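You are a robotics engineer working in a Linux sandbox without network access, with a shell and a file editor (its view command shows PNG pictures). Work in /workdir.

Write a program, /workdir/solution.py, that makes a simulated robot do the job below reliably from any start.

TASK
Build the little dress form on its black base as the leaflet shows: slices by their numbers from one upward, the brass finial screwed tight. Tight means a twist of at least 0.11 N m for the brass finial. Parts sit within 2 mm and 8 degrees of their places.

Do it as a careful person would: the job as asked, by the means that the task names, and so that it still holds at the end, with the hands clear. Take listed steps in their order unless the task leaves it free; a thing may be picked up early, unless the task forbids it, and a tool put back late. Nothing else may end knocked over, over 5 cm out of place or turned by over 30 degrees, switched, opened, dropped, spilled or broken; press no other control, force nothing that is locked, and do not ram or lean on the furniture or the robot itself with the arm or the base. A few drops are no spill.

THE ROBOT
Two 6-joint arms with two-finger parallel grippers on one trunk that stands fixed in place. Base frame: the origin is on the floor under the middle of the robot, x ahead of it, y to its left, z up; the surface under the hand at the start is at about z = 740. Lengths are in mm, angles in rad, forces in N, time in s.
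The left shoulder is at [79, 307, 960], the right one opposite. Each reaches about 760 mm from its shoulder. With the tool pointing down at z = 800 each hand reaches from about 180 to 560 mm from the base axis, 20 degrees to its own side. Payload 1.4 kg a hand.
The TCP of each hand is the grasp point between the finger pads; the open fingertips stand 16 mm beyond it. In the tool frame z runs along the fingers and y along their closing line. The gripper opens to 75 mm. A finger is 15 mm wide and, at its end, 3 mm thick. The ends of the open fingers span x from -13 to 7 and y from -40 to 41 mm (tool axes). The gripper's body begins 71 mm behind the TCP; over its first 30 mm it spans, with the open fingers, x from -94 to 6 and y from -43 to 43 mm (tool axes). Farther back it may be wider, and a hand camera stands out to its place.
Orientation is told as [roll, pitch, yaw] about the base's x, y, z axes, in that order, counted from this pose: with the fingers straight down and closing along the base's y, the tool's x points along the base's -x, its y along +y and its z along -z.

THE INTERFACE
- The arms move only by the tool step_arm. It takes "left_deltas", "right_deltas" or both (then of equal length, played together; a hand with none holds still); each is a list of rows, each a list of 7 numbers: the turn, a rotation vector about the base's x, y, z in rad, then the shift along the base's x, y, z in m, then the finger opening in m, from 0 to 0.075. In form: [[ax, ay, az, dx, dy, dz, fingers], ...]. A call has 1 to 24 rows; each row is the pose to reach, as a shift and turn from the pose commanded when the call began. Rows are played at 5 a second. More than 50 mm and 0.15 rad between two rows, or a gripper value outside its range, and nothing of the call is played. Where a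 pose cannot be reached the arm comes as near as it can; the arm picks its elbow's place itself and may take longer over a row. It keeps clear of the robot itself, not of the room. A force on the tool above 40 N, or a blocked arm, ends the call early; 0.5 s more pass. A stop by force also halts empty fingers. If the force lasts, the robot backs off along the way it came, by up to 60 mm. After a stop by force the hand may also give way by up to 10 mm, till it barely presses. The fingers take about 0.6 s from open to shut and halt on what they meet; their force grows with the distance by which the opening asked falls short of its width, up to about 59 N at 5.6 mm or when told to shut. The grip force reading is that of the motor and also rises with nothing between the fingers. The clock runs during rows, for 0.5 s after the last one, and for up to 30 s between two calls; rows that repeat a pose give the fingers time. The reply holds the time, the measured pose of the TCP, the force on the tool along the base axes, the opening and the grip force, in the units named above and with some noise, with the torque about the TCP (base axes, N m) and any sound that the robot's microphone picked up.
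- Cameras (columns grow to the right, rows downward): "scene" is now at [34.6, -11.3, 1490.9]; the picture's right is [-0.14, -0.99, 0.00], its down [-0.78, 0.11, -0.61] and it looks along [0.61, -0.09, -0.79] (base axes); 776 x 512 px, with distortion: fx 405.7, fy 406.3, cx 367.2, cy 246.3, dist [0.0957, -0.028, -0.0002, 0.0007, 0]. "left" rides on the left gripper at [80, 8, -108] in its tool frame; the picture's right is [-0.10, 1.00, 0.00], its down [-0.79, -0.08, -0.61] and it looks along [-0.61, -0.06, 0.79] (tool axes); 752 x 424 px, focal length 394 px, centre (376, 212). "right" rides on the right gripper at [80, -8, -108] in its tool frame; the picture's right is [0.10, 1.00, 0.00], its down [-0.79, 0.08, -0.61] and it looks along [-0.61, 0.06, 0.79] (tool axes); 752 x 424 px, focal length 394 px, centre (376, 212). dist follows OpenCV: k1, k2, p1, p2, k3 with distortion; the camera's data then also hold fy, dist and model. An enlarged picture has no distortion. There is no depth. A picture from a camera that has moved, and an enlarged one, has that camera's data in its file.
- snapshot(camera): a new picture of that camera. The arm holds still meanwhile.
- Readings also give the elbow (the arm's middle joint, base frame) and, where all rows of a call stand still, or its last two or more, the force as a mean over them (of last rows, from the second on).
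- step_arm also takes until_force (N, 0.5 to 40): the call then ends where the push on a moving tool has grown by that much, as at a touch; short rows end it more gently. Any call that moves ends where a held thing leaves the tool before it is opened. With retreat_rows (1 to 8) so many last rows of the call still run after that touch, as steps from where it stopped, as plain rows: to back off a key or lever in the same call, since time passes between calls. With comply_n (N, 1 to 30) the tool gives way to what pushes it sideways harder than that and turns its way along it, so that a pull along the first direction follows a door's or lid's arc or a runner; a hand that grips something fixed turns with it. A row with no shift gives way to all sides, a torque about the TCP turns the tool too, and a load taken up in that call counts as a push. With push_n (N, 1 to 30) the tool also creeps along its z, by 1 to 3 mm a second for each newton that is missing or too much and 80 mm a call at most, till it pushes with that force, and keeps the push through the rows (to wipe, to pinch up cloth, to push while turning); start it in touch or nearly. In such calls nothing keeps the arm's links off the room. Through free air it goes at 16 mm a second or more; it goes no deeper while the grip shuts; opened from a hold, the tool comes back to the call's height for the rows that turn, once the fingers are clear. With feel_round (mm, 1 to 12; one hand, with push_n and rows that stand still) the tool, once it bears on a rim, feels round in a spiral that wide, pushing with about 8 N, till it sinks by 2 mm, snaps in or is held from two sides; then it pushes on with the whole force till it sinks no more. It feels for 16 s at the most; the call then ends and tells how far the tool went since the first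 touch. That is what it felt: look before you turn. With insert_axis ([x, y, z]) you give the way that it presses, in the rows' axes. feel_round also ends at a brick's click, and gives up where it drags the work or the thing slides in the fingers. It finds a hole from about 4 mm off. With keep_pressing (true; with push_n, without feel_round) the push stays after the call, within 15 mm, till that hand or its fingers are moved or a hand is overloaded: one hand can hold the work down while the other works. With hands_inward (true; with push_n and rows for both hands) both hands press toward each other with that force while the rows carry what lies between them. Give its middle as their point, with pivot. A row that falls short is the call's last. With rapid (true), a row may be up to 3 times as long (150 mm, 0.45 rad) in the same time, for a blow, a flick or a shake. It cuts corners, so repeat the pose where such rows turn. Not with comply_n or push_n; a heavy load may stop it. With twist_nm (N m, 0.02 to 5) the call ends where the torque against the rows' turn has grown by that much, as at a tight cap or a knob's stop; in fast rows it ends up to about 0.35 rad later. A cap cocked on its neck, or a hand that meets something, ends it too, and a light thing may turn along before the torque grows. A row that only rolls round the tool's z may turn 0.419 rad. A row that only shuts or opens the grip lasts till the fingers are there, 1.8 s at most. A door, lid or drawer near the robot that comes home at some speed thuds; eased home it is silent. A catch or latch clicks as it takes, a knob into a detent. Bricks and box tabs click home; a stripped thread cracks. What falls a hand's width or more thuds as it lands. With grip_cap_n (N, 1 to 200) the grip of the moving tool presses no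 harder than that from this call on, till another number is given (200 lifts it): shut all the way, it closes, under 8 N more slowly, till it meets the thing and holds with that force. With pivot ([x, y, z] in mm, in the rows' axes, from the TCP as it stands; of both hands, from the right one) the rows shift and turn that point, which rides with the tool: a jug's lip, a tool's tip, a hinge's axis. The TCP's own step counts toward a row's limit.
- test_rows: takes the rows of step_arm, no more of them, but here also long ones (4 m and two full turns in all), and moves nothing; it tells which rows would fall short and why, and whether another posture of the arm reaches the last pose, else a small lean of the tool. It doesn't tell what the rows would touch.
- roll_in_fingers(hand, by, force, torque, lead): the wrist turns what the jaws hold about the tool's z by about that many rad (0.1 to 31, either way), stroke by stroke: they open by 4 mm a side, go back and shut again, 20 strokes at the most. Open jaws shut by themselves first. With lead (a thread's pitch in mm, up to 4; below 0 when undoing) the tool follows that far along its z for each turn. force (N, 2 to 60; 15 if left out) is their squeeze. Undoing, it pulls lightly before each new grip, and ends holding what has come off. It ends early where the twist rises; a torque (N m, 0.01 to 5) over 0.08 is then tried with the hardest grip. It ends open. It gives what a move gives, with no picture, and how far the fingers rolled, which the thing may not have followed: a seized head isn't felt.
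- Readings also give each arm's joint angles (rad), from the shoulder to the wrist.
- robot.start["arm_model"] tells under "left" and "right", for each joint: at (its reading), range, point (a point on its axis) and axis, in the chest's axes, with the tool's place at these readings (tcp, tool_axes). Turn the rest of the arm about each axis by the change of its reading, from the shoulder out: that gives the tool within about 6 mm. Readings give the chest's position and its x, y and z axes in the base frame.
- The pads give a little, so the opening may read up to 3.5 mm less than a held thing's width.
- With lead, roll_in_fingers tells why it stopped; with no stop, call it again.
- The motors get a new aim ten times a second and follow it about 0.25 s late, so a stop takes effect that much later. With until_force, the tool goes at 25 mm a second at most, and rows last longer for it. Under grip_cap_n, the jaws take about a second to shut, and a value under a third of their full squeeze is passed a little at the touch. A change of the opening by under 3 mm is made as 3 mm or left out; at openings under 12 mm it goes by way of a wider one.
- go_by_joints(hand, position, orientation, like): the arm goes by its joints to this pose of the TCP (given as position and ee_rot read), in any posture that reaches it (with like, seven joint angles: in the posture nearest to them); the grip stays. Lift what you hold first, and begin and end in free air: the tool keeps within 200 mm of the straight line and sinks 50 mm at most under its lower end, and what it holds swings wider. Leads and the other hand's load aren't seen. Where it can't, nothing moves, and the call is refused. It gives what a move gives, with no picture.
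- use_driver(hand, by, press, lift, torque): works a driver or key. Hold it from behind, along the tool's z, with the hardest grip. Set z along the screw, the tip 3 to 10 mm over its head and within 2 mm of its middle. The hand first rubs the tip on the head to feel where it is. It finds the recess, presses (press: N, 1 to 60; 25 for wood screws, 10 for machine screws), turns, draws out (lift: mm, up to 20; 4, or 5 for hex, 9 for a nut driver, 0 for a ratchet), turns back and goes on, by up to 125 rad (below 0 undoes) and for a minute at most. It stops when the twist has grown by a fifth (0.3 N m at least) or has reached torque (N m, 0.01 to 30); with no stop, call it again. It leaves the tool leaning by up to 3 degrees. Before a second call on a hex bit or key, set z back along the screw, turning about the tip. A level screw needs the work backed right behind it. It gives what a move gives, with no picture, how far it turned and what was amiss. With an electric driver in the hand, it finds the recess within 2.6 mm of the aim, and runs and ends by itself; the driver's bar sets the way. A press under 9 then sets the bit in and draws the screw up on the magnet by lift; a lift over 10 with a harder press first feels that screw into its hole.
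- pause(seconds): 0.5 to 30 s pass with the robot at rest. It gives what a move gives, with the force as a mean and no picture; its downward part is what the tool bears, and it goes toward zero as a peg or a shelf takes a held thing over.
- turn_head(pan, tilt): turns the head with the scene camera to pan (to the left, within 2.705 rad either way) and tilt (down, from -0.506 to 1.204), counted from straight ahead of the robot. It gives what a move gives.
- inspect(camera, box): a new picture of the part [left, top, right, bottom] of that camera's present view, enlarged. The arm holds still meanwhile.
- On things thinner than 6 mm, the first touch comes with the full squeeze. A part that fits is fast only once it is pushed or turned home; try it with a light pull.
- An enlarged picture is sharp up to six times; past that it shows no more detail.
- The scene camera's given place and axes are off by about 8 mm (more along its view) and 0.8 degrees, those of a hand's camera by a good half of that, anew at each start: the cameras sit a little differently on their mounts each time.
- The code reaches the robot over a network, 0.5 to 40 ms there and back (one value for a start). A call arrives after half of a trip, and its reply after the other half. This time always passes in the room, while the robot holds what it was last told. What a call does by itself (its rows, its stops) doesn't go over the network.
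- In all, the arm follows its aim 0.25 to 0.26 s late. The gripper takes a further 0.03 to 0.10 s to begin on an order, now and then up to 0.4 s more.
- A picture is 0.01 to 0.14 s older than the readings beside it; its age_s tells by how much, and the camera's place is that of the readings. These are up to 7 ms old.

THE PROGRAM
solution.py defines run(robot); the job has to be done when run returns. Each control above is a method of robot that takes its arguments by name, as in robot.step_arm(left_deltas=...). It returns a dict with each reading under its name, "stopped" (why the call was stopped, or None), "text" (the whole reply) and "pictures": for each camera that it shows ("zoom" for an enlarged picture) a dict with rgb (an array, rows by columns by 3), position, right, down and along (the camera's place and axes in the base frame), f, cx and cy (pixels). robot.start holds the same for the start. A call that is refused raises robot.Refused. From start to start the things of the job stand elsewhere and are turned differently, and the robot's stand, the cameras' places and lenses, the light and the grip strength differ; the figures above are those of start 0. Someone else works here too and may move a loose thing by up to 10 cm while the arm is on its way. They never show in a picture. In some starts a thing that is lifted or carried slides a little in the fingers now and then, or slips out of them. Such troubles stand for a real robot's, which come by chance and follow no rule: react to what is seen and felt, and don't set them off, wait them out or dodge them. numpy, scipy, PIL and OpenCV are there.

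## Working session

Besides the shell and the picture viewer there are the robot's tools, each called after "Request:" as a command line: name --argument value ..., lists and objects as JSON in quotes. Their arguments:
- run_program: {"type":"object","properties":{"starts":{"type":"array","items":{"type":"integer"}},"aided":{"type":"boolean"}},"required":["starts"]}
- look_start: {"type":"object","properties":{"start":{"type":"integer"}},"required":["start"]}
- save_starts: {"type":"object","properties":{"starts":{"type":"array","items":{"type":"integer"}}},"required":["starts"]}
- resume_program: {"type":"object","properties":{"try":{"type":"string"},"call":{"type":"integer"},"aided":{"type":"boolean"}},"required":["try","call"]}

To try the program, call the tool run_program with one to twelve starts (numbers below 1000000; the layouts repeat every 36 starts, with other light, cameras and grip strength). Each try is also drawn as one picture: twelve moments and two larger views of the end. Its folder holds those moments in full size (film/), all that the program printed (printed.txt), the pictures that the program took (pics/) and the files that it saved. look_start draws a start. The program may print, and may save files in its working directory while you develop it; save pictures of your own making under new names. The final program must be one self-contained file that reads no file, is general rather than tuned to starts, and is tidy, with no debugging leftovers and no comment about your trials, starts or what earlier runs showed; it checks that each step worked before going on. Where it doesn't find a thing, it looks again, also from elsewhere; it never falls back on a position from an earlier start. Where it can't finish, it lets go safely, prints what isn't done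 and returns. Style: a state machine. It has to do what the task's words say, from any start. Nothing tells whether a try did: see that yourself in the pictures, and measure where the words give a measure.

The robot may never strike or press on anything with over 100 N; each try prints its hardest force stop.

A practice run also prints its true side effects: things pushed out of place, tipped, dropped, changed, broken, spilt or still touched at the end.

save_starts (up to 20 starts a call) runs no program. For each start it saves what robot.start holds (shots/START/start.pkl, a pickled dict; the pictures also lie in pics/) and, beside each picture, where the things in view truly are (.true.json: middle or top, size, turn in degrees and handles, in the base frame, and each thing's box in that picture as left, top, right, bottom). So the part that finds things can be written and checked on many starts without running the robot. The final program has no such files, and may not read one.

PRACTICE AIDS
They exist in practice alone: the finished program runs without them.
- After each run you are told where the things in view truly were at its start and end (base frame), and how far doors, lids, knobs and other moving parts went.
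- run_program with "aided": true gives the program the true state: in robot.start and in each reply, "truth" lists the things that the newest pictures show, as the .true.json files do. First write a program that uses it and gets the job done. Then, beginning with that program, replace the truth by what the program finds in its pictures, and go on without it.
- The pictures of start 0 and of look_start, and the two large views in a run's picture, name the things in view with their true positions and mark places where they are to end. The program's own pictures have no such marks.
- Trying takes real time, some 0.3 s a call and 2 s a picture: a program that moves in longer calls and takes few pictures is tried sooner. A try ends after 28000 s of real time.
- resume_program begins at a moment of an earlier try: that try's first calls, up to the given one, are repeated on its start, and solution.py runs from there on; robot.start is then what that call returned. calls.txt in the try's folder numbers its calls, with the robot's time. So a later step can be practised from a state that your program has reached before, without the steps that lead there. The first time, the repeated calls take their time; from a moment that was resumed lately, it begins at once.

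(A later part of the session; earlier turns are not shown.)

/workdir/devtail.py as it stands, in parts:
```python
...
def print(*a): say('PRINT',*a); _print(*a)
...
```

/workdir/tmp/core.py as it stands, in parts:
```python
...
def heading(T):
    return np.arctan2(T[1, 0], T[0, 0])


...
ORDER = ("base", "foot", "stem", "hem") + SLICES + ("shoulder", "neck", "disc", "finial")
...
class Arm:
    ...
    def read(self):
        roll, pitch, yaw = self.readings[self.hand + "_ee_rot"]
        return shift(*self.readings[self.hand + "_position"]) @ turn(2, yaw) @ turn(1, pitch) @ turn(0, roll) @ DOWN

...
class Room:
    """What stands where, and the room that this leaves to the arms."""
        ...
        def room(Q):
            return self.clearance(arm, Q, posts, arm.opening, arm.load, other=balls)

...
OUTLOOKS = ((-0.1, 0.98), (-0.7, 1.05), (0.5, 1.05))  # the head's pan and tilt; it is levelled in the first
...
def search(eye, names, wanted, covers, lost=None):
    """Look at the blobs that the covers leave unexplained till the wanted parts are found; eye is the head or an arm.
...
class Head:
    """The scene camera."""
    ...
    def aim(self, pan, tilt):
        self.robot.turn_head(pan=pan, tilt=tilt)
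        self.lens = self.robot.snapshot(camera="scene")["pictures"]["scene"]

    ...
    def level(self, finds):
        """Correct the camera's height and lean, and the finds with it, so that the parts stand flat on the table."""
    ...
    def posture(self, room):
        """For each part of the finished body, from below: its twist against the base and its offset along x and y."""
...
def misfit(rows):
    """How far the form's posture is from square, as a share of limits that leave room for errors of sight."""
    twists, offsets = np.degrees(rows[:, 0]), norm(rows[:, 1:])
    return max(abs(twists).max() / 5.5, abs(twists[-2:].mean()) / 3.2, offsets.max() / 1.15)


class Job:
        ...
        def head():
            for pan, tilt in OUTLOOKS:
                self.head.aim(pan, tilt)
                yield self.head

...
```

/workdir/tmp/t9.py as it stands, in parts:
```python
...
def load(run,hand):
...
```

View /workdir/runs/050_start24/film.png

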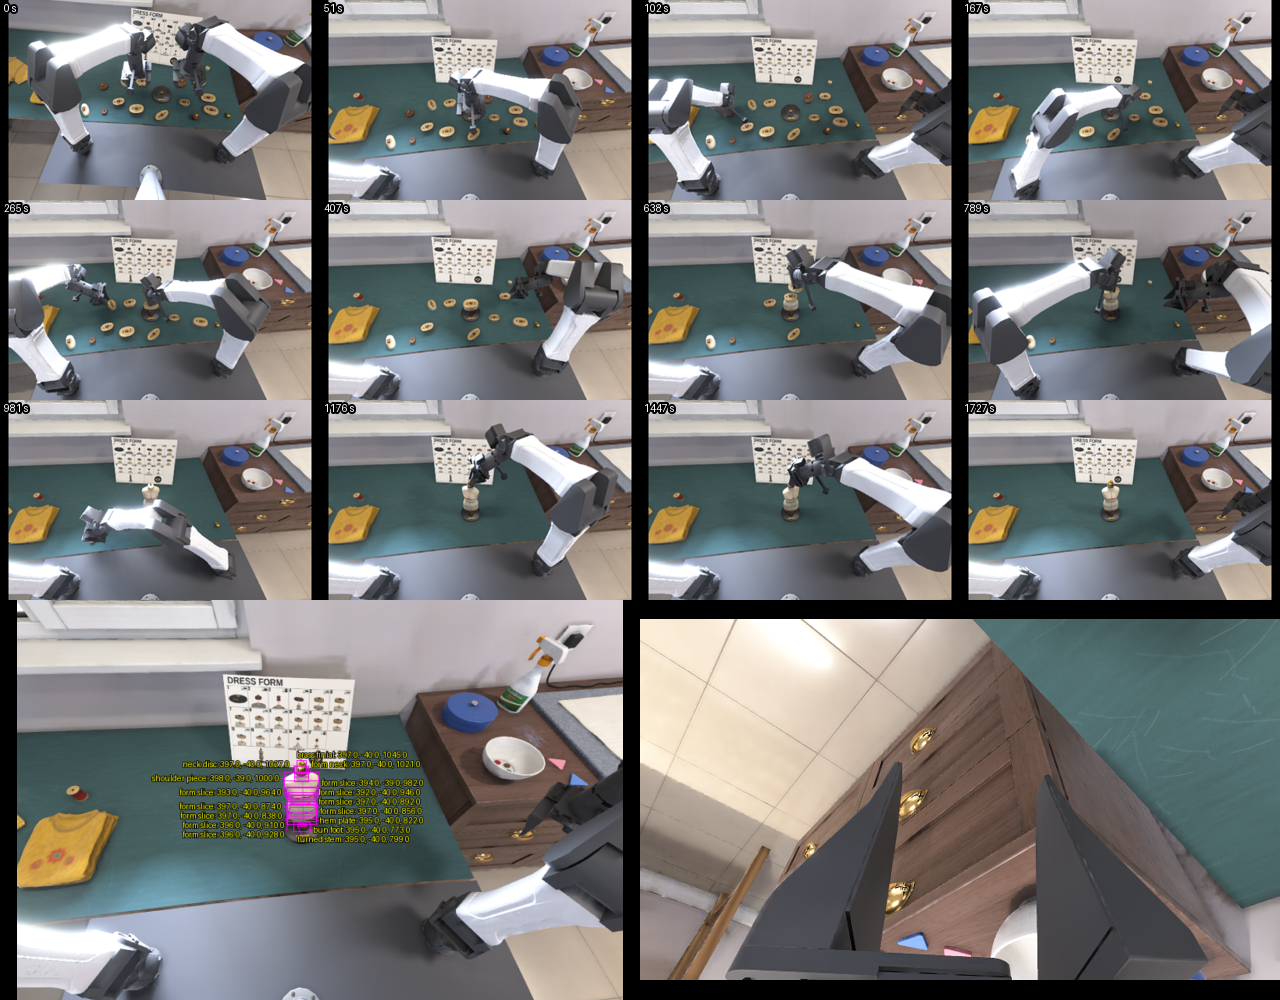

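```bash
cd /workdir && cat src/g_survey.py
```

```text
# ---------------------------------------------------------------- surveying the table with the scene camera

CELL = 3.0
GRID = np.insert(np.moveaxis(np.mgrid[150:1100:CELL, -1000:1000:CELL], 0, -1), 2, TABLE + 4, -1)
IN_REACH = np.min([norm(GRID - shoulder(hand)) for hand in SIDE], 0) < 850
LARGE = 16000.0  # a blob of more square mm than this is no single part
ALL_ROUND = turn(2, np.radians(np.arange(0, 360, 15)))
DIRECTIONS = turn(2, 2.39996 * np.arange(150)) @ turn(1, np.arccos(np.linspace(1, -1, 150)))  # evenly over the sphere
OUTLOOKS = ((-0.1, 0.98), (-0.7, 1.05), (0.5, 1.05))  # the head's pan and tilt; it is levelled in the first
UPRIGHT = weights([0.004, 0.004, 0.3], [4, 4, 0.05])  # what is known of the pose of a part in the stack
RECOGNISED = 0.42  # the least score with which a part is taken for found
SURE = 0.62  # the score that leaves no doubt
NUMERALS = (  # as printed on the slices: a bit for each square mm, a word for each row
    "070 0f0 3f0 770 670 070 070 070 070 070 070 070 070 070 7ff 7ff",
    "020 1fc 3fe 70e 70e 00e 00e 01c 078 0f0 1e0 3c0 380 780 7fe 7fe",
    "060 3fc 3fe 70e 20e 00e 01c 0f8 0fc 01e 00e 60e 70e 7fe 3fc 1f8",
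    "010 03c 07c 07c 0dc 0dc 19c 39c 31c 61c e1f fff fff 01c 01c 01c",
    "3fc 3fe 3fc 300 700 700 7fc 7fe 78e 00f 007 007 70e 79e 3fc 0f0",
    "000 000 000 3e0 660 600 c00 fe0 e60 e30 630 666 3e6 000 000 000",
    "7fe 7ff 7fe 00e 00c 01c 038 038 070 070 0e0 0e0 0e0 1c0 1c0 1c0",
    "0f0 3fc 39e 70e 70e 70e 39c 1f8 3fc 70e 70e 706 70e 78e 3fc 0f0",
    "000 000 000 3c0 660 e60 c30 670 7f0 330 060 666 7c6 000 000 000")


@dataclass
class Find:
    name: str
    score: float
    pose: np.ndarray
    view: View
    eye: np.ndarray
    fallen: bool = False

    @property
    def place(self):
        return self.pose if self.fallen else laid_flat(self.name, self.pose, self.eye)


def legibility(view, name, T):
    """How well the top of a slice at pose T shows its number on both sides of the peg."""
    ink = np.float32([[int(bit) for bit in f"{int(row, 16):012b}"] for row in NUMERALS[SLICES.index(name)].split()])
    x, y = np.meshgrid(np.arange(-28.5, 29), np.arange(9.5, -10, -1))
    face = view.sample(view.tones(), view.project(apply(T, np.stack([x, y, 0 * x + HEIGHT[name]], -1)))).mean(2)
    match = cv2.matchTemplate(-face, cv2.GaussianBlur(np.pad(ink, 1), (0, 0), 0.5), cv2.TM_CCOEFF_NORMED)
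    return max(0.0, match[:, :3].max() + match[:, -3:].max()) / 2


def silhouette(view, things):
    """The pixels that things, given as (shape, pose), cover."""
    mask = np.zeros(view.rgb.shape[:2], np.uint8)
    for shape, T in things:
        for piece in shape.pieces:
            cv2.fillConvexPoly(mask, cv2.convexHull(view.project(apply(T, piece)).round().astype(np.int32)), 1)
    return mask > 0


def laid_flat(name, T, eye):
    """The resting pose that looks most like T from the eye."""
    flat = turn(2, heading(T @ inv(resting(name)))) @ resting(name)
    middle, wanted = apply(T, SHAPE[name].middle), apply(flat, SHAPE[name].middle)
    return shift(*eye + (middle - eye) * (wanted[2] - eye[2]) / (middle[2] - eye[2]) - wanted) @ flat


def appraise(view, name, fit, known=()):
    """A fit's score: how well it meets the edges, fills the blob that the known things leave and shows its number."""
    green, shape = view.tint(1, 0), OUTLINE[name]
    thing = view.brass() > 0.5 if shape.knurled else green < np.percentile(green, 80) - 0.13
    inside = silhouette(view, [(shape, fit.pose)])
    around = cv2.distanceTransform(np.uint8(~inside), cv2.DIST_L2, 3) < 5 * view.scale(fit.pose)
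    overlap = (thing & inside).sum() / max(1, (thing & around & ~silhouette(view, known) | inside).sum())
    facing = unit(view.eye - fit.pose[:3, 3]) @ fit.pose[:3, 2]
    share = 0.4 + 0.7 * legibility(view, name, fit.pose) if name in SLICES and facing > 0.25 else 1.0
    if name in KEYED and facing < -0.25:
        share = 0.9
    return share * np.sqrt(fit.quality) * overlap ** 2


def reversed_(name, T):
    """The pose with a part's front and back changed over."""
    return shift(*apply(T, SHAPE[name].middle * [2, 2, 0]) - T[:3, 3]) @ T @ turn(2, np.pi)


def recognise(view, point, width, names):
    """A find for each part that might, at rest on the table, make a blob of this half width."""
    for name in names:
        shape, rest = OUTLINE[name], resting(name)
        if not width - 22 < np.ptp(shape.points[:, 1]) / 2 < 2 * width + 6:
            continue
        prior = laid_flat(name, shift(*point - apply(rest, shape.middle)) @ rest, view.eye)
        turns = inv(rest) @ ALL_ROUND[:1 if name in ("neck", "disc") else None] @ rest
        fits = [view.find(shape, prior, weights([0.015, 0.015, 0.15], [8, 8, 6]), 8 + shape.radius / 3, turns)]
        if name in KEYED:
            fits.append(view.find(shape, reversed_(name, fits[0].pose), weights([0.015, 0.015, 0.05], 5), 4))
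        for fit in fits:
            yield Find(name, appraise(view, name, fit), fit.pose, view, view.eye)


def recognise_fallen(view, point, name, known):
    """The best find of a part that lies near a point in any posture, on the table or on the known things."""
    shape, trust = OUTLINE[name], weights(0.25, 10)
    rolls = ALL_ROUND[:1 if name in TURNED else 12]
    starts = []
    for T in (DIRECTIONS[:, None] @ rolls).reshape(-1, 4, 4):
        T = grounded(name, T)
        middle = apply(T, shape.middle)
        T = shift(*view.eye + (point - view.eye) * (middle[2] - view.eye[2]) / (point[2] - view.eye[2]) - middle) @ T
        starts.append(view.slide(shape, T, 8 + 0.6 * shape.radius, max(0.8, shape.radius / 25)))

    def best(poses, reaches):
        fits = [view.fit(shape, T, T, trust, reaches + (1.2, 0.8, 0.5, 0.35, 0.35)) for T in poses]
        return max((Find(name, appraise(view, name, fit, known), fit.pose, view, view.eye, True) for fit in fits),
                   key=lambda find: find.score)

    starts = [T for _, T in sorted(starts, key=lambda start: -start[0])[:20]]
    find = best(starts + [reversed_(name, T) for T in starts if name not in TURNED], (3, 3, 2, 2))
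    upended = find.pose @ shift(z=HEIGHT[name]) @ turn(0, np.pi)
    turns = ALL_ROUND[::1 if name in TURNED else 12] if name in KEYED else WOBBLES
    return best(np.concatenate([find.pose @ turns, upended @ turns]), (2,))


class Chart:
    """A plan of the table, made from one wide picture: where its top shows and where something stands on it."""

    def __init__(self, view):
        self.view, self.pixels = view, view.project(GRID)
        shown = view.inside(self.pixels, 1)
        green = np.where(shown, view.sample(view.tint(1, 0), self.pixels), -1)
        usual = np.percentile(green[shown & (GRID[..., 0] < 800)], 80)
        nearby = ndimage.maximum_filter(ndimage.uniform_filter(green, 7), 45)
        labels = ndimage.label(ndimage.binary_opening(green > np.clip(nearby, usual - 0.1, usual) - 0.12))[0]
        areas = np.bincount(labels[labels > 0], minlength=1)
        self.bare = (areas > areas.max() / 8)[labels]
        top = self.bare.astype(np.uint8)
        self.top = cv2.fillConvexPoly(top, cv2.convexHull(cv2.findNonZero(top)), 1) > 0 if top.any() else self.bare

    def behind(self, covers):
        """The cells that shapes, given as (shape, pose), hide."""
        return self.view.sample(np.float32(silhouette(self.view, covers)), self.pixels) > 0.5

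    def blobs(self, known):
        """The middle cells and half widths of what stands on the table beside the known cells; lone things first."""
        things = ndimage.binary_opening(self.top & ~self.bare & ~ndimage.binary_dilation(known), iterations=2)
        depth = ndimage.gaussian_filter(ndimage.distance_transform_edt(things) * CELL, 1.0)
        labels = ndimage.label(things)[0]
        large = np.bincount(labels.ravel()) * CELL ** 2 > LARGE
        peaks = (depth == ndimage.maximum_filter(depth, 9)) & (depth > 4) & (depth < 75) & IN_REACH
        return sorted(((cell, depth[cell]) for cell in zip(*np.nonzero(peaks))),
                      key=lambda blob: (large[labels[blob[0]]], -blob[1]))

    def furnish(self, room):
        """Tell the room of the large things on the table, of what may stand beyond it and of its free top."""
        def distance(cells):
            return ndimage.distance_transform_edt(~cells) * CELL

        def fence(cells, height):
            points = GRID[cells & ~ndimage.binary_erosion(cells) & IN_REACH, :2]
            points = points[np.unique((points // 20).astype(int), axis=0, return_index=True)[1]]
            return np.c_[points, np.full((len(points), 2), [8, TABLE + height])]

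        depth = GRID[..., :2] @ room.base[:2, 1]
        depth -= depth[self.top].min()
        things = self.top & ~self.bare & (distance(self.behind(room.covers())) > 25)
        labels = ndimage.label(ndimage.binary_opening(things, iterations=3))[0]
        large = [labels == k for k in np.nonzero(np.bincount(labels.ravel()) * CELL ** 2 > LARGE)[0] if k]
        fences = [fence(cells, 260 if depth[cells].max() > depth[self.top].max() - 120 else 80) for cells in large]
        beyond = distance(self.top)
        for away, height in ((44, 112), (100, 260)):
            fences.append(fence((abs(beyond - away) < CELL) & (depth > 170), height))
        room.fixtures = np.concatenate(fences)
        free = (distance(sum(large, ~self.top)) > 55) & (norm(GRID[..., :2] - room.base[:2, 3]) < 480) & IN_REACH
        room.spots = GRID[::10, ::10, :2][free[::10, ::10]]


def search(eye, names, wanted, covers, lost=None):
    """Look at the blobs that the covers leave unexplained till the wanted parts are found; eye is the head or an arm.

    A lost part, given as its name and its last place, is sought near there, in any posture.
    """
    chart, views, found = Chart(eye.look()), [], {}
    known = chart.behind(covers + chart.view.covers)
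    blobs = chart.blobs(known)[:45]
    if lost:
        blobs = sorted((blob for blob in blobs if norm((GRID[blob[0]] - lost[1])[:2]) < 330),
                       key=lambda blob: norm((GRID[blob[0]] - lost[1])[:2]))[:8]
    for cell, width in blobs:
        if all(name in found and found[name].score > SURE for name in wanted):
            break
        if known[cell]:
            continue
        point, border = GRID[cell], 1.5 * SHAPE[lost[0]].radius + 8 if lost else 1.5 * width + 18
        fitting = (view for view in views if view.inside(view.project(point), border * view.scale(shift(*point))))
        view = next(fitting, None)
        if view is None:
            view = eye.look(point, max(70, border + 3))
            views.append(view)
        finds = list(recognise(view, point, width, names))
        if lost and max([find.score for find in finds], default=0) < 0.78:
            find = recognise_fallen(view, point, lost[0], covers)
            off = gap(find.pose, laid_flat(find.name, find.pose, find.eye))
            find.fallen = abs(lean(find.pose) - lean(resting(find.name))) > 0.07 or abs(off[5]) > 14
            find.score *= 0.93
            finds.append(find)
        best = max(finds, key=lambda find: find.score, default=None)
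        if best and best.score > (found[best.name].score if best.name in found else RECOGNISED):
            found[best.name] = best
            known |= chart.behind([(SHAPE[best.name], best.pose)])
    return list(found.values())


def seam_twist(view, name, T):
    """How much farther than pose T a part of the body is turned, to judge by the dark seam down its front."""
    rings, heights = solids(name)[0], np.linspace(0.15, 0.85, 12) * HEIGHT[name]
    seam = np.c_[0 * heights, np.interp(heights, rings[:, 0, 2], rings[:, 3 * rings.shape[1] // 4, 1]), heights]
    angles = np.radians(np.arange(-16, 16.1, 0.25))
    tone = view.sample(view.tones(), view.project([apply(T @ R, seam) for R in turn(2, angles)])).mean((1, 2))
    return angles[ndimage.gaussian_filter1d(ndimage.grey_closing(tone, 25) - tone, 2).argmax()]


class Head:
    """The scene camera."""

    def __init__(self, robot):
        self.robot, self.lens, self.fix = robot, robot.start["pictures"]["scene"], np.eye(4)

    @property
    def camera(self):
        return camera_pose(self.lens) @ self.fix

    def aim(self, pan, tilt):
        self.robot.turn_head(pan=pan, tilt=tilt)
        self.lens = self.robot.snapshot(camera="scene")["pictures"]["scene"]

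    def look(self, point=(500, 0, TABLE), radius=2000.0):
        box = zoom_box(self.lens, self.camera, point, radius)
        return View(self.robot.inspect(camera="scene", box=box)["pictures"]["zoom"], self.camera)

    def level(self, finds):
        """Correct the camera's height and lean, and the finds with it, so that the parts stand flat on the table."""
        rows, vague = [0, 1, 5], weights(0.05, 30)
        total, pull = weights(0.014, 10)[np.ix_(rows, rows)], np.zeros(3)
        for find in finds:
            fit = find.view.fit(OUTLINE[find.name], find.pose, find.pose, vague, (0.8, 0.5, 0.35, 0.35))
            x, y = fit.pose[:2, 3] - self.camera[:2, 3]
            rate = np.array([[1, 0, 0], [0, 1, 0], [y, -x, 1]])
            trust = inv(inv(fit.information / 4 + vague)[np.ix_(rows, rows)] + np.diag([0.005, 0.005, 2.0]) ** 2)
            total += rate.T @ trust @ rate
            pull += rate.T @ trust @ gap(laid_flat(find.name, fit.pose, self.camera[:3, 3]), fit.pose)[rows]
        change = np.zeros(6)
        change[rows] = np.linalg.solve(total, pull)
        self.fix = inv(camera_pose(self.lens)) @ nudge(self.camera, change)
        for find in finds:
            find.pose, find.eye = self.camera @ inv(find.view.camera) @ find.pose, self.camera[:3, 3]

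    def crown(self, room):
        """A close view of the top of the finished stack, and the pose in which it shows the top."""
        seat = room.seat("finial")
        view = self.look(apply(seat, [0, 0, -25]), 65)
        view.covers = [(SHAPE["finial"], seat)]
        top = view.find(TOP, seat, UPRIGHT, 12, turn(2, np.radians(np.arange(-80, 41, 8))))
        if top.quality < FAINT:
            raise Trouble("the top of the form is not to be seen")
        return view, top.pose

    def posture(self, room):
        """For each part of the finished body, from below: its twist against the base and its offset along x and y."""
        lower = self.look(room.base[:3, 3], 75)
        lower.covers = room.covers()
        base = lower.find(SHAPE["base"], room.base, UPRIGHT, 6)
        origin = pose(room.base[:3, :3], base.pose[:3, 3]) if base.quality > FOUND else room.base
        upper, top = self.crown(room)
        finial, crown = upper.find(OUTLINE["finial"], shift(z=0.5) @ top, UPRIGHT, 3), gap(top, origin)[2:5]
        if finial.quality > 0.55:
            crown[1:] = (crown[1:] + gap(finial.pose, origin)[3:5]) / 2
        joints_below, waist = np.array([ORDER.index(name) for name in BODY]), BODY.index("slice 5")
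        rows = np.outer(joints_below / joints_below[-1], crown)

        def at(index):
            return nudge(origin @ shift(z=SEAT[BODY[index]]), np.r_[0, 0, rows[index], 0])

        for _ in range(2):
            lower.covers = [(SHAPE[BODY[index]], at(index)) for index in range(waist + 1, len(BODY))]
            fit = lower.find(WAIST, at(waist), weights([0.002, 0.002, 0.02], [2, 2, 0.05]), 3)
            if fit.quality > FAINT:
                stations = np.array([[0, 0], gap(fit.pose, origin)[3:5], crown[1:]])
                rows[:, 1:] = np.array([np.interp(joints_below, np.r_[0, joints_below[[waist, -1]]], axis)
                                        for axis in stations.T]).T
            rows[:, 0] += [seam_twist(upper if index > waist else lower, name, at(index))
                           for index, name in enumerate(BODY)]
        return rows
```

```bash
cd /workdir && cat src/c_view.py && cat devtail.py && cat build.py && cat tmp/ldst.py
```

```text
# ---------------------------------------------------------------- finding shapes in a picture

FOUND = 0.4  # the least quality of a fit that is believed
FAINT = 0.28  # the same for things that stay where they are and show few edges


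@dataclass
class Fit:
    pose: np.ndarray
    quality: float  # the share of the expected outline that the picture shows
    information: np.ndarray
    length: float  # of the expected outline


class View:
    """An undistorted picture with its camera's pose; covers lists the (shape, pose) of what may hide things."""

    def __init__(self, picture, camera, covers=()):
        self.rgb, self.camera, self.covers = picture["rgb"], camera, list(covers)
        self.f, self.centre = picture["f"], np.array([picture["cx"], picture["cy"]]) - 0.5
        self.size = np.array(self.rgb.shape[1::-1])
        self.layers, self.fields = {}, {}

    @property
    def eye(self):
        return self.camera[:3, 3]

    def project(self, points):
        local = (np.asarray(points, float) - self.eye) @ self.camera[:3, :3]
        return local[..., :2] / np.maximum(local[..., 2:], 1) * self.f + self.centre

    def ray(self, pixels):
        slope = (np.asarray(pixels, float) - self.centre) / self.f
        return np.concatenate([slope, np.ones(slope.shape[:-1] + (1,))], -1) @ self.camera[:3, :3].T

    def scale(self, T):
        """Pixels for each mm at this pose."""
        return self.f / max(20.0, (T[:3, 3] - self.eye) @ self.camera[:3, 2])

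    def inside(self, pixels, border=4):
        return ((pixels > border) & (pixels < self.size - 1 - border)).all(-1)

    @staticmethod
    def sample(image, pixels):
        pixels = pixels.astype(np.float32)
        return cv2.remap(image, pixels[..., 0], pixels[..., 1], cv2.INTER_LINEAR, borderMode=cv2.BORDER_REPLICATE)

    def tint(self, one, other):
        """The logarithm of the ratio of two colour channels, which shadows hardly change."""
        rgb = cv2.GaussianBlur(self.rgb.astype(np.float32), (0, 0), min(self.f / 1500 + 0.3, 1.2)) + 4
        return np.log(rgb[..., one] / rgb[..., other])

    def brass(self):
        """How much of each pixel shows brass, with its white highlights filled in."""
        mask = np.clip((self.tint(1, 2) - 0.45) / 0.25, 0, 1)
        solid = ndimage.binary_fill_holes(cv2.morphologyEx(mask, cv2.MORPH_CLOSE, np.ones((5, 5))) > 0.5)
        return np.maximum(mask, ndimage.binary_erosion(solid, border_value=1))

    def tones(self, knurled=False):
        """The picture as edges are sought in it; for a knurled part the brass is painted over in one colour."""
        if knurled not in self.layers:
            rgb = self.rgb.astype(np.float32)
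            if knurled:
                rgb += self.brass()[..., None] * (np.float32([255, 200, 0]) - rgb)
            self.layers[knurled] = cv2.GaussianBlur(np.sqrt(rgb + 6) * 16, (0, 0), 1.0)
        return self.layers[knurled]

    def outline(self, shape, T):
        """The edge points in sight: their places, pixels, normals in the picture and lengths."""
        index = shape.seen(apply(inv(T), self.eye))
        points = apply(T, shape.points[index])
        pixels = self.project(points)
        along = (self.project(points + 0.1 * shape.tangent[index] @ T[:3, :3].T) - pixels) * 10
        free = self.inside(pixels)
        for cover, at in self.covers:
            if cover is not shape:
                back = inv(at)
                for faces in cover.bodies:
                    free[free] = ~hidden(apply(back, points[free]), apply(back, self.eye), faces, cover.skin)
        length = norm(along) / self.scale(T) * shape.length[index]
        return points[free], pixels[free], (unit(along)[:, ::-1] * [1, -1])[free], length[free]

    def field(self, step, knurled):
        """The direction of edges, as doubled angles, on a grid of step pixels."""
        if (step, knurled) not in self.fields:
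            small = cv2.resize(self.tones(knurled), None, fx=1 / step, fy=1 / step, interpolation=cv2.INTER_AREA)
            gx, gy = cv2.Sobel(small, -1, 1, 0) / 8, cv2.Sobel(small, -1, 0, 1) / 8
            doubled = np.stack([(gx * gx - gy * gy).sum(2), 2 * (gx * gy).sum(2)], -1)
            self.fields[step, knurled] = cv2.GaussianBlur(doubled / (norm(doubled)[..., None] + 30), (0, 0), 0.9)
        return self.fields[step, knurled]

    def slide(self, shape, T, reach, grain=0.8):
        """The best shift of a shape across the picture within reach: its score and the shifted pose."""
        scale = self.scale(T)
        step = max(1, round(scale * grain))
        field, span = self.field(step, shape.knurled), int(reach * scale / step) + 1
        _, pixels, normal, length = self.outline(shape, T)
        if len(pixels) < 10:
            return -1.0, T
        cells = np.minimum(np.round((pixels + 0.5) / step - 0.5).astype(int), np.array(field.shape[1::-1]) - 1)
        low, high = cells.min(0), cells.max(0) + 1
        pattern = np.zeros((high[1] - low[1], high[0] - low[0], 2), np.float32)
        doubled = np.c_[normal[:, 0] ** 2 - normal[:, 1] ** 2, 2 * normal[:, 0] * normal[:, 1]]
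        np.add.at(pattern, (cells[:, 1] - low[1], cells[:, 0] - low[0]), doubled * length[:, None])
        area = np.pad(field, ((span, span), (span, span), (0, 0)))[low[1]:high[1] + 2 * span, low[0]:high[0] + 2 * span]
        _, score, _, at = cv2.minMaxLoc(cv2.matchTemplate(area, pattern, cv2.TM_CCORR))
        return score / length.sum(), shift(*self.camera[:3, :2] @ ((np.array(at) - span) * step / scale)) @ T

    def edges(self, shape, T, reach):
        """For each outline point: how a nudge moves it, its distance to the picture's edge, its weight and length."""
        points, pixels, normal, length = self.outline(shape, T)
        if len(points) < 10:
            return None
        scale = self.scale(T)
        width = max(reach * scale, 1.5)
        offsets = np.arange(-int(1.5 * width) - 3, int(1.5 * width) + 4)
        across = pixels[:, None] + normal[:, None] * offsets[:, None]
        along = normal[:, None, ::-1] * [1, -1] * min(2.0, 0.4 * scale)
        profile = sum(self.sample(self.tones(shape.knurled), across + along * k) for k in (-1, 0, 1)) / 3
        slope = norm(profile[:, 2:] - profile[:, :-2]) / 2
        a, b, c, offsets = slope[:, :-2], slope[:, 1:-1], slope[:, 2:], offsets[2:-2]
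        score = np.where((b >= a) & (b > c), b / (b + 8) * np.exp(-0.5 * (offsets / width) ** 2), 0)
        best = np.arange(len(score)), score.argmax(1)
        a, b, c = a[best], b[best], c[best]
        distance = (offsets[best[1]] + np.clip(0.5 * (a - c) / np.minimum(a - 2 * b + c, -1e-6), -0.5, 0.5)) / scale
        local = (points - self.eye) @ self.camera[:3, :3]
        rate = np.c_[normal, -(normal * local[:, :2]).sum(1) / local[:, 2]] * (self.f / local[:, 2:] / scale)
        rate = rate @ self.camera[:3, :3].T
        weight = length * (score[best] > 0) * b * b / (b * b + 16)
        return np.c_[np.cross(points - T[:3, 3], rate), rate], distance, weight, length

    def fit(self, shape, T, prior, trust, reaches=(2, 1.2, 0.8, 0.5, 0.35, 0.35)):
        """Pull the shape from pose T onto the picture's edges; trust is the information in the prior pose."""
        finest = 0.5 / self.scale(T)
        for reach in reaches:
            edges = self.edges(shape, T, reach)
            if edges is None:
                return Fit(T, 0.0, np.zeros((6, 6)), 0.0)
            rate, distance, weight, length = edges
            spread, pull, x = max(0.4 * reach, finest), trust @ gap(prior, T), np.zeros(6)
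            for _ in range(4):
                weighted = rate.T * (weight / (1 + ((distance - rate @ x) / spread) ** 2) ** 2 / spread ** 2 / 8)
                x = np.linalg.solve(weighted @ rate + trust, weighted @ distance + pull)
            T = nudge(T, x)
        met = abs(distance - rate @ x) < max(0.3, 1.5 * finest)
        return Fit(T, float((weight * met).sum() / length.sum()), weighted @ rate, float(length.sum()))

    def scatter(self, fit):
        """The covariance of a fit's place; sizes tell little about distance, so it is wide along the line of sight."""
        ray = fit.pose[:3, 3] - self.eye
        own = inv(fit.information / 4 + weights(0.015, 50))[3:, 3:]
        return own + np.outer(ray, ray) * 0.015 ** 2 + np.eye(3) * (0.05 / max(fit.quality, 0.01) ** 2) ** 2

    def find(self, shape, prior, trust, reach, turns=(np.eye(4),)):
        """Search for the shape within reach of the prior pose, also along the line of sight and in several turns."""
        sight = unit(prior[:3, 3] - self.eye)
        spread = np.sqrt(sight @ inv(trust)[3:, 3:] @ sight)
        step = 0.035 * norm(prior[:3, 3] - self.eye)
        count = int(min(2 * spread, reach) / step + 0.5)
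        starts = [self.slide(shape, shift(*sight * step * k) @ prior @ turned, reach)
                  for k in range(-count, count + 1) for turned in turns]
        starts = [T for _, T in sorted(starts, key=lambda start: -start[0])[:3]]
        fits = [self.fit(shape, T, prior if len(turns) == 1 else pose(T[:3, :3], prior[:3, 3]), trust) for T in starts]
        if reach < 10:
            fits.append(self.fit(shape, prior, prior, trust, (1, 0.7, 0.5, 0.35, 0.35)))
        return max(fits, key=lambda fit: fit.quality)




# ---- dev tail
import pickle as _pk, time as _tm, traceback as _tb, io as _io
np.set_printoptions(precision=1,suppress=True,linewidth=200)
LOG=[]; FITS=[]; STATE=dict(n=0,pic=0,clock=0.,truth=None)
_SL={(87,56):1,(87,57):2,(86,57):3,(81,54):4,(67,44):5,(70,45):6,(76,53):7,(79,55):8,(87,52):9}
_NM={'bun foot':'foot','turned stem':'stem','hem plate':'hem','shoulder piece':'shoulder','form neck':'neck','neck disc':'disc','brass finial':'finial','form base':'base'}
def tname(t): return 'slice %d'%_SL.get((int(t['size'][0]),int(t['size'][1])),0) if t['name']=='form slice' else _NM.get(t['name'])
def tr(*names): return ' '.join('%s%s y%d t%s'%(tname(t),np.array(t['centre'],int),t['yaw'],t.get('tilt')) for t in STATE['truth'] or [] if tname(t) in names)
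class _Rec:
    def __init__(s,r): s.r=r; s.start=r.start; s.Refused=r.Refused
    def __getattr__(s,name):
        def f(**k):
            r=getattr(s.r,name)(**k); STATE['n']+=1; STATE['clock']=r.get('clock',STATE['clock'])
            for p in r.get('pictures',{}).values(): STATE['pic']+=1; p['pic']=STATE['pic']
            if 'truth' in r and r['truth']: STATE['truth']=r['truth']
            LOG.append(dict(n=STATE['n'],name=name,args=k,r={a:b for a,b in r.items() if a!='pictures'},pics={c:{a:b for a,b in p.items() if a!='rgb'} for c,p in r.get('pictures',{}).items()}))
            for l in r.get('text','').split('\n'):
                if any(w in l for w in ('sound','heard','click','thud','crack','reach','stopped','microph','left the','slip')): say('TEXT',l)
            return r
        return f
_out=open('dev.txt','w')
def say(*a): _print('%d|%d|%.0f'%(STATE['n']+globals().get('N0',0),STATE['pic'],STATE['clock']),*a,file=_out,flush=True)
_print=print
def print(*a): say('PRINT',*a); _print(*a)
_vi=View.__init__
def _init(s,picture,*a,**k): _vi(s,picture,*a,**k); s.pic=picture.get('pic',0)
View.__init__=_init
def _name(shape): return next((k for k,v in [*SHAPE.items(),*OUTLINE.items(),('top',TOP),('socket',SOCKET)] if v is shape),getattr(shape,'name','fingers'))
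def _wrap(fn):
    def g(s,shape,*a,**k):
        STATE['depth']=STATE.get('depth',0)+1
        try: r=fn(s,shape,*a,**k)
        finally: STATE['depth']-=1
        if not STATE['depth'] and not STATE.get('mute'): FITS.append(dict(pic=s.pic,name=_name(shape),pose=r.pose,q=r.quality,info=r.information,length=r.length,camera=s.camera,f=s.f,c=s.centre,px=s.outline(shape,r.pose)[1].astype(np.float32),covers=[(_name(c),T) for c,T in s.covers],width=STATE.get('width'),args=a))
        return r
    return g
View.fit=_wrap(View.fit); View.find=_wrap(View.find)
_fg=fingers
def fingers(w): STATE['width']=w; return _fg(w)
_st=stack
def stack(n): s=_st(n); s.name='stack%d'%n; return s
def _after(cls,name,log):
    fn=getattr(cls,name)
    def g(s,*a,**k):
        n=len(FITS); c=STATE['n']
        try: r=fn(s,*a,**k)
        except Exception: say(' x',name,*['%.0f'%(100*f['q']) for f in FITS[n:]]); raise
        t=log(s,r,FITS[n:],*a)
        if t: say(' '+name,*['%.0f'%(100*f['q']) for f in FITS[n:]],*t)
        return r
    setattr(cls,name,g)
def _d(e): return np.degrees(e[:3]),e[3:]
_after(Arm,'sight',lambda s,r,F,sh,T,w,*a:(s.hand[0],w,*_d(gap(max(F,key=lambda f:f['q'])['pose'],T))))
_after(Arm,'find_fingers',lambda s,r,F:(r,s.mount[:3,3]))
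_after(Arm,'grip',lambda s,r,F,*a:(s.width,*a,*[f['q'].__round__(2) for f in FITS[-1:]]))
_fl=Arm.follow_load
def _follow(s,v,loose=False):
    H=s.load[1]; n=len(FITS); _fl(s,v,loose); d=gap(inv(H)@s.load[1],np.eye(4))
    if loose or norm(d[3:])>1 or norm(d[:3])>.03: say(' inhand',*['%.0f'%(100*f['q']) for f in FITS[n:]],*_d(d))
Arm.follow_load=_follow
_after(Gauge,'measure',lambda s,r,F:(*_d(r),'dv',(s.arm.held-F[-3]['pose'])[:3,3]-(F[-1]['pose']-F[-2]['pose'])[:3,3]) if len(F)>3 else ('down',r[3:]))
_after(Gauge,'sink',lambda s,r,F,h,*a:('STUCK',h,r) if r>h+3 else 0)
_rl=Gauge.released
def _released(s,n):
    for e in _rl(s,n): say(' released %.0f'%(100*FITS[-1]['q']),*_d(e),tr(n)); yield e
Gauge.released=_released
_after(Wrench,'measure',lambda s,r,F:('yaw %.0f'%np.degrees(s.yaw),s.top[:3,3],'tw %.0f rise %.2f'%(np.degrees(heading(s.top))+90,s.rise),tr('finial','neck')))
_after(Wrench,'turn',lambda s,r,F,*y:(r,'yaw %.0f'%np.degrees(s.yaw),s.arm.readings[s.arm.hand+'_wrist_force'],s.arm.readings[s.arm.hand+'_torque']) if r else 0)
def _offsets():
    T={tname(t):t for t in STATE['truth'] or []}; out=[]
    for k in ORDER:
        if k not in T: continue
        t=T[k]; P=SHAPE[k].points; m=(P.min(0)+P.max(0))/2; y=np.radians(t['yaw']); c=np.array(t['centre'][:2])-(turn(2,y)[:2,:2]@m[:2])
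        out.append('%s%s:%.0f,%.0f,%d'%(k[0],k[-1],*c%100,t['yaw']+90))
    return out[-9::2]
_after(Head,'posture',lambda s,r,F,*a:('mis %.2f'%misfit(r),'tw',np.degrees(r[[2,4,6,8,9],0]).round().astype(int),'w',r[4,1:],'t',r[-1,1:],*_offsets()))
_after(Head,'crown',lambda s,r,F,room:('%.0f'%np.degrees(gap(r[1],room.base)[2]),) if gap(r[1],room.base)[2]<-.8 else 0)
_se=search
def search(eye,*a):
    STATE['mute']=1
    try: r=_se(eye,*a)
    finally: STATE['mute']=0
    say(' search',getattr(eye,'hand','head'),*['%s%s:%.0f'%(f.name[0],f.name[-1],100*f.score)+(str(f.pose[:2,3].round()) if len(r)<5 else '') for f in r]); return r
class _P(_pk.Pickler):
    def persistent_id(s,o):
        if isinstance(o,_Rec): return 'robot'
        if isinstance(o,type) and globals().get(o.__name__) is o: return o.__name__
def _dump(job,state):
    for x in [job.head]+job.arms: x.lens=dict(x.lens,rgb=np.zeros(x.lens['rgb'].shape[:2]+(0,)))
    for k in ('pictures','truth'): job.arms[0].readings.pop(k,0)
    with open('st_%d_%s_%s.pkl'%(STATE['n']+globals().get('N0',0),job.name.replace(' ',''),state),'wb') as f: _P(f).dump(job)
def _state(name):
    fn=getattr(Job,name)
    def g(s):
        if name in ('choose','carry','thread','engage','screw','tighten','straighten','recover','calibrate','find_key'): _dump(s,name)
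        if name in ('pick','put_down','carry','drag'): m=s.move; say('==' if name in ('pick','drag') else '--',name,s.name,s.arm.hand,np.degrees([heading(m.grip.pose@DOWN),lean(m.grip.pose@DOWN)]).round(),m.final,'%.1f'%m.cost,'tilt %.0f'%np.degrees(lean(m.goal)),(s.room.loose[s.name] if name=='pick' else m.goal)[:2,3].round())
        elif name not in ('choose','replan','insert','seat','check'): say('--',name)
        try: return fn(s)
        except Exception as e:
            if not isinstance(e,Trouble): say(_tb.format_exc()[-600:])
            raise
    setattr(Job,name,g)
for _n in 'begin survey calibrate choose drag pick find_key replan stage put_down carry insert seat check offer thread engage screw tighten straighten finish recover give_up'.split():
    if hasattr(Job,_n): _state(_n)
_run=run
def run(robot):
    t=_tm.time(); robot=_Rec(robot)
    try:
        if 'RESUME' in globals():
            u=_pk.Unpickler(open(RESUME,'rb')); u.persistent_load=lambda k: robot if k=='robot' else globals()[k]; job=u.load()
            globals().get('patch',lambda j:0)(job); job.run(getattr(job,globals().get('FROM') or RESUME[:-4].split('/')[-1].split('_',3)[3]))
        else: _run(robot)
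    except Exception: say(_tb.format_exc()); print('CRASH',_tb.format_exc()[-700:])
    finally: _pk.dump((LOG,FITS),open('log.pkl','wb')); say('real',round(_tm.time()-t),'cpu',round(_tm.process_time()))
import sys,glob
# build.py (dev build) | final | core | resume RUN CALL [extra.py]
src=''.join(open(f).read() for f in sorted(glob.glob('/workdir/src/*.py')))
open('/workdir/tmp/core.py','w').write(src)
a=sys.argv[1] if len(sys.argv)>1 else ''
extra=''
if a=='resume':
    f=sorted(glob.glob(f'/workdir/runs/{sys.argv[2]}*/st_{sys.argv[3]}_*.pkl'))[0]; print(f); extra=f'\nRESUME={f!r}; N0={int(sys.argv[3])}\n'+''.join(open(x).read() for x in sys.argv[4:])
elif a.endswith('.py'): extra=open(a).read()
if a=='final': open('/workdir/solution.py','w').write(src.rstrip()+'\n')
elif a!='core': open('/workdir/solution.py','w').write(src+extra+open('/workdir/devtail.py').read())
import pickle,sys,glob,numpy as np
exec(open('/workdir/tmp/core.py').read())
def ldst(f):
    u=pickle.Unpickler(open(f,'rb')); u.persistent_load=lambda k: None if k=='robot' else globals()[k]; return u.load()
def states(run): return sorted(glob.glob(f'/workdir/runs/{run}*/st_*.pkl'),key=lambda f:int(f.split('st_')[-1].split('_')[0]))
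```

```bash
cd /workdir && python3 build.py core && cmp solution.py tmp/final_v4.py; cat runs/050_start24/pics/005_zoom.json | head -c 700; echo; cat runs/050_start24/pics/004_scene.json | head -c 700; echo; ls runs/050_start24/pics | head -14 | tr '\n' ' '
cat > tmp/replay.py <<'EOF'
import sys,glob,json,re,numpy as np
from PIL import Image
exec(open('/workdir/tmp/core.py').read())
np.set_printoptions(precision=1,suppress=True,linewidth=200)
def pics(run):
    out=[]
    for f in glob.glob(f'/workdir/runs/{run}/pics/*.json'):
        if f.endswith('.true.json'): continue
        n=int(f.split('/')[-1].split('_')[0]); d=json.load(open(f)); d['n']=n; d['file']=f[:-5]+'.png'; d['kind']=f[:-5].split('_')[-1]; out.append(d)
    return sorted(out,key=lambda d:d['n'])
def full(d): return dict(d,rgb=np.array(Image.open(d['file']).convert('RGB')))
class Fake:
    def __init__(s,P): s.P=[p for p in P if p['position'][2]>1400]; s.start={'pictures':{'scene':full(s.P[0])}}; s.i=1
    def turn_head(s,**k): pass
    def snapshot(s,**k): s.i+=1; return {'pictures':{'scene':full(s.P[s.i-1])}}
    def inspect(s,**k): s.i+=1; return {'pictures':{'zoom':full(s.P[s.i-1])}}
def setup(run):
    R=Fake(pics(run)); head=Head(R); room=Room(); head.aim(*OUTLOOKS[0])
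    finds=search(head,ORDER,ORDER,[]); head.level(finds)
    room.base=[f for f in finds if f.name=='base'][0].place; room.built=len(ORDER)-1
    pairs=[i for i in range(len(R.P)-1) if R.P[i]['kind']=='zoom' and R.P[i+1]['kind']=='zoom' and R.P[i+1]['n']==R.P[i]['n']+1 and R.P[i]['n']>700 and R.P[i+1]['along'][2]>R.P[i]['along'][2]+.1]
    return R,head,room,pairs
if __name__=='__main__':
    run=sys.argv[1]; R,head,room,pairs=setup(run); print(run,'base',room.base[:3,3],np.degrees(heading(room.base)).round(1))
    for i in pairs:
        head.lens=full([p for p in R.P[:i] if p['kind']=='scene'][-1]); R.i=i
        try: r=head.posture(room); print(R.P[i]['n'],'mis %.2f'%misfit(r),'tw',np.degrees(r[:,0]).round().astype(int),'w',r[4,1:],'t',r[-1,1:])
        except Trouble as t: print(R.P[i]['n'],t)
EOF
for s in 23 24 25 26; do python3 tmp/replay.py 050_start$s > tmp/rp_$s.txt 2>&1 & done; wait; cat tmp/rp_2[3-6].txt
```

```text
{"position": [30.3, -7.8, 1485.5], "right": [-0.101, -0.9949, 0.0], "down": [-0.8261, 0.0838, -0.5573], "along": [0.5545, -0.0563, -0.8303], "f": 347.6, "cx": 373.2, "cy": 246.6, "age_s": 0.052}
{"position": [30.3, -7.8, 1485.5], "right": [-0.1009, -0.9949, 0.0], "down": [-0.8261, 0.0838, -0.5573], "along": [0.5544, -0.0562, -0.8303], "f": 328.5, "cx": 367.2, "cy": 246.3, "fy": 328.9, "dist": [0.0957, -0.028, -0.0002, 0.0007, 0], "model": "radial", "age_s": 0.036}
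000_left.json 000_left.png 000_right.json 000_right.png 000_scene.json 000_scene.png 004_scene.json 004_scene.png 005_zoom.json 005_zoom.png 006_zoom.json 006_zoom.png 007_zoom.json 007_zoom.png 050_start23 base [497.5  69.4 740. ] -89.3
050_start24 base [402.8 -43.  740. ] -90.5
050_start25 base [496.2  16.6 740. ] -90.5
050_start26 base [441.3 -98.2 740. ] -90.7
```

```bash
cd /workdir && python3 - <<'EOF'
import sys; sys.argv=['x']
exec(open('/workdir/tmp/replay.py').read().split("if __name__")[0])
P=[p for p in pics('050_start24') if p['position'][2]>1400]
for p in P[-14:]: print(p['n'],p['kind'],p['along'],p['f'],p['cx'],p['cy'])
EOF
```

```text
1040 zoom [0.5545, -0.0563, -0.8303] 1983.1 410.2 3.5
1041 zoom [0.5545, -0.0563, -0.8303] 1984.3 410.0 387.3
1062 zoom [0.5545, -0.0563, -0.8303] 1983.1 410.2 3.5
1063 zoom [0.5545, -0.0563, -0.8303] 1984.3 410.0 387.3
1084 zoom [0.5545, -0.0563, -0.8303] 1983.1 410.2 3.5
1085 zoom [0.5545, -0.0563, -0.8303] 1984.3 410.0 387.3
1104 zoom [0.5545, -0.0563, -0.8303] 1983.1 410.2 3.5
1105 zoom [0.5545, -0.0563, -0.8303] 1984.3 410.0 387.3
1127 zoom [0.5545, -0.0563, -0.8303] 1983.1 410.2 3.5
1128 zoom [0.5545, -0.0563, -0.8303] 1984.3 410.0 387.3
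1148 zoom [0.5545, -0.0563, -0.8303] 1983.1 410.2 3.5
1149 zoom [0.5545, -0.0563, -0.8303] 1984.3 410.0 387.3
1155 zoom [0.5545, -0.0563, -0.8303] 1983.1 410.2 3.5
1156 zoom [0.5545, -0.0563, -0.8303] 1984.3 410.0 387.3
```

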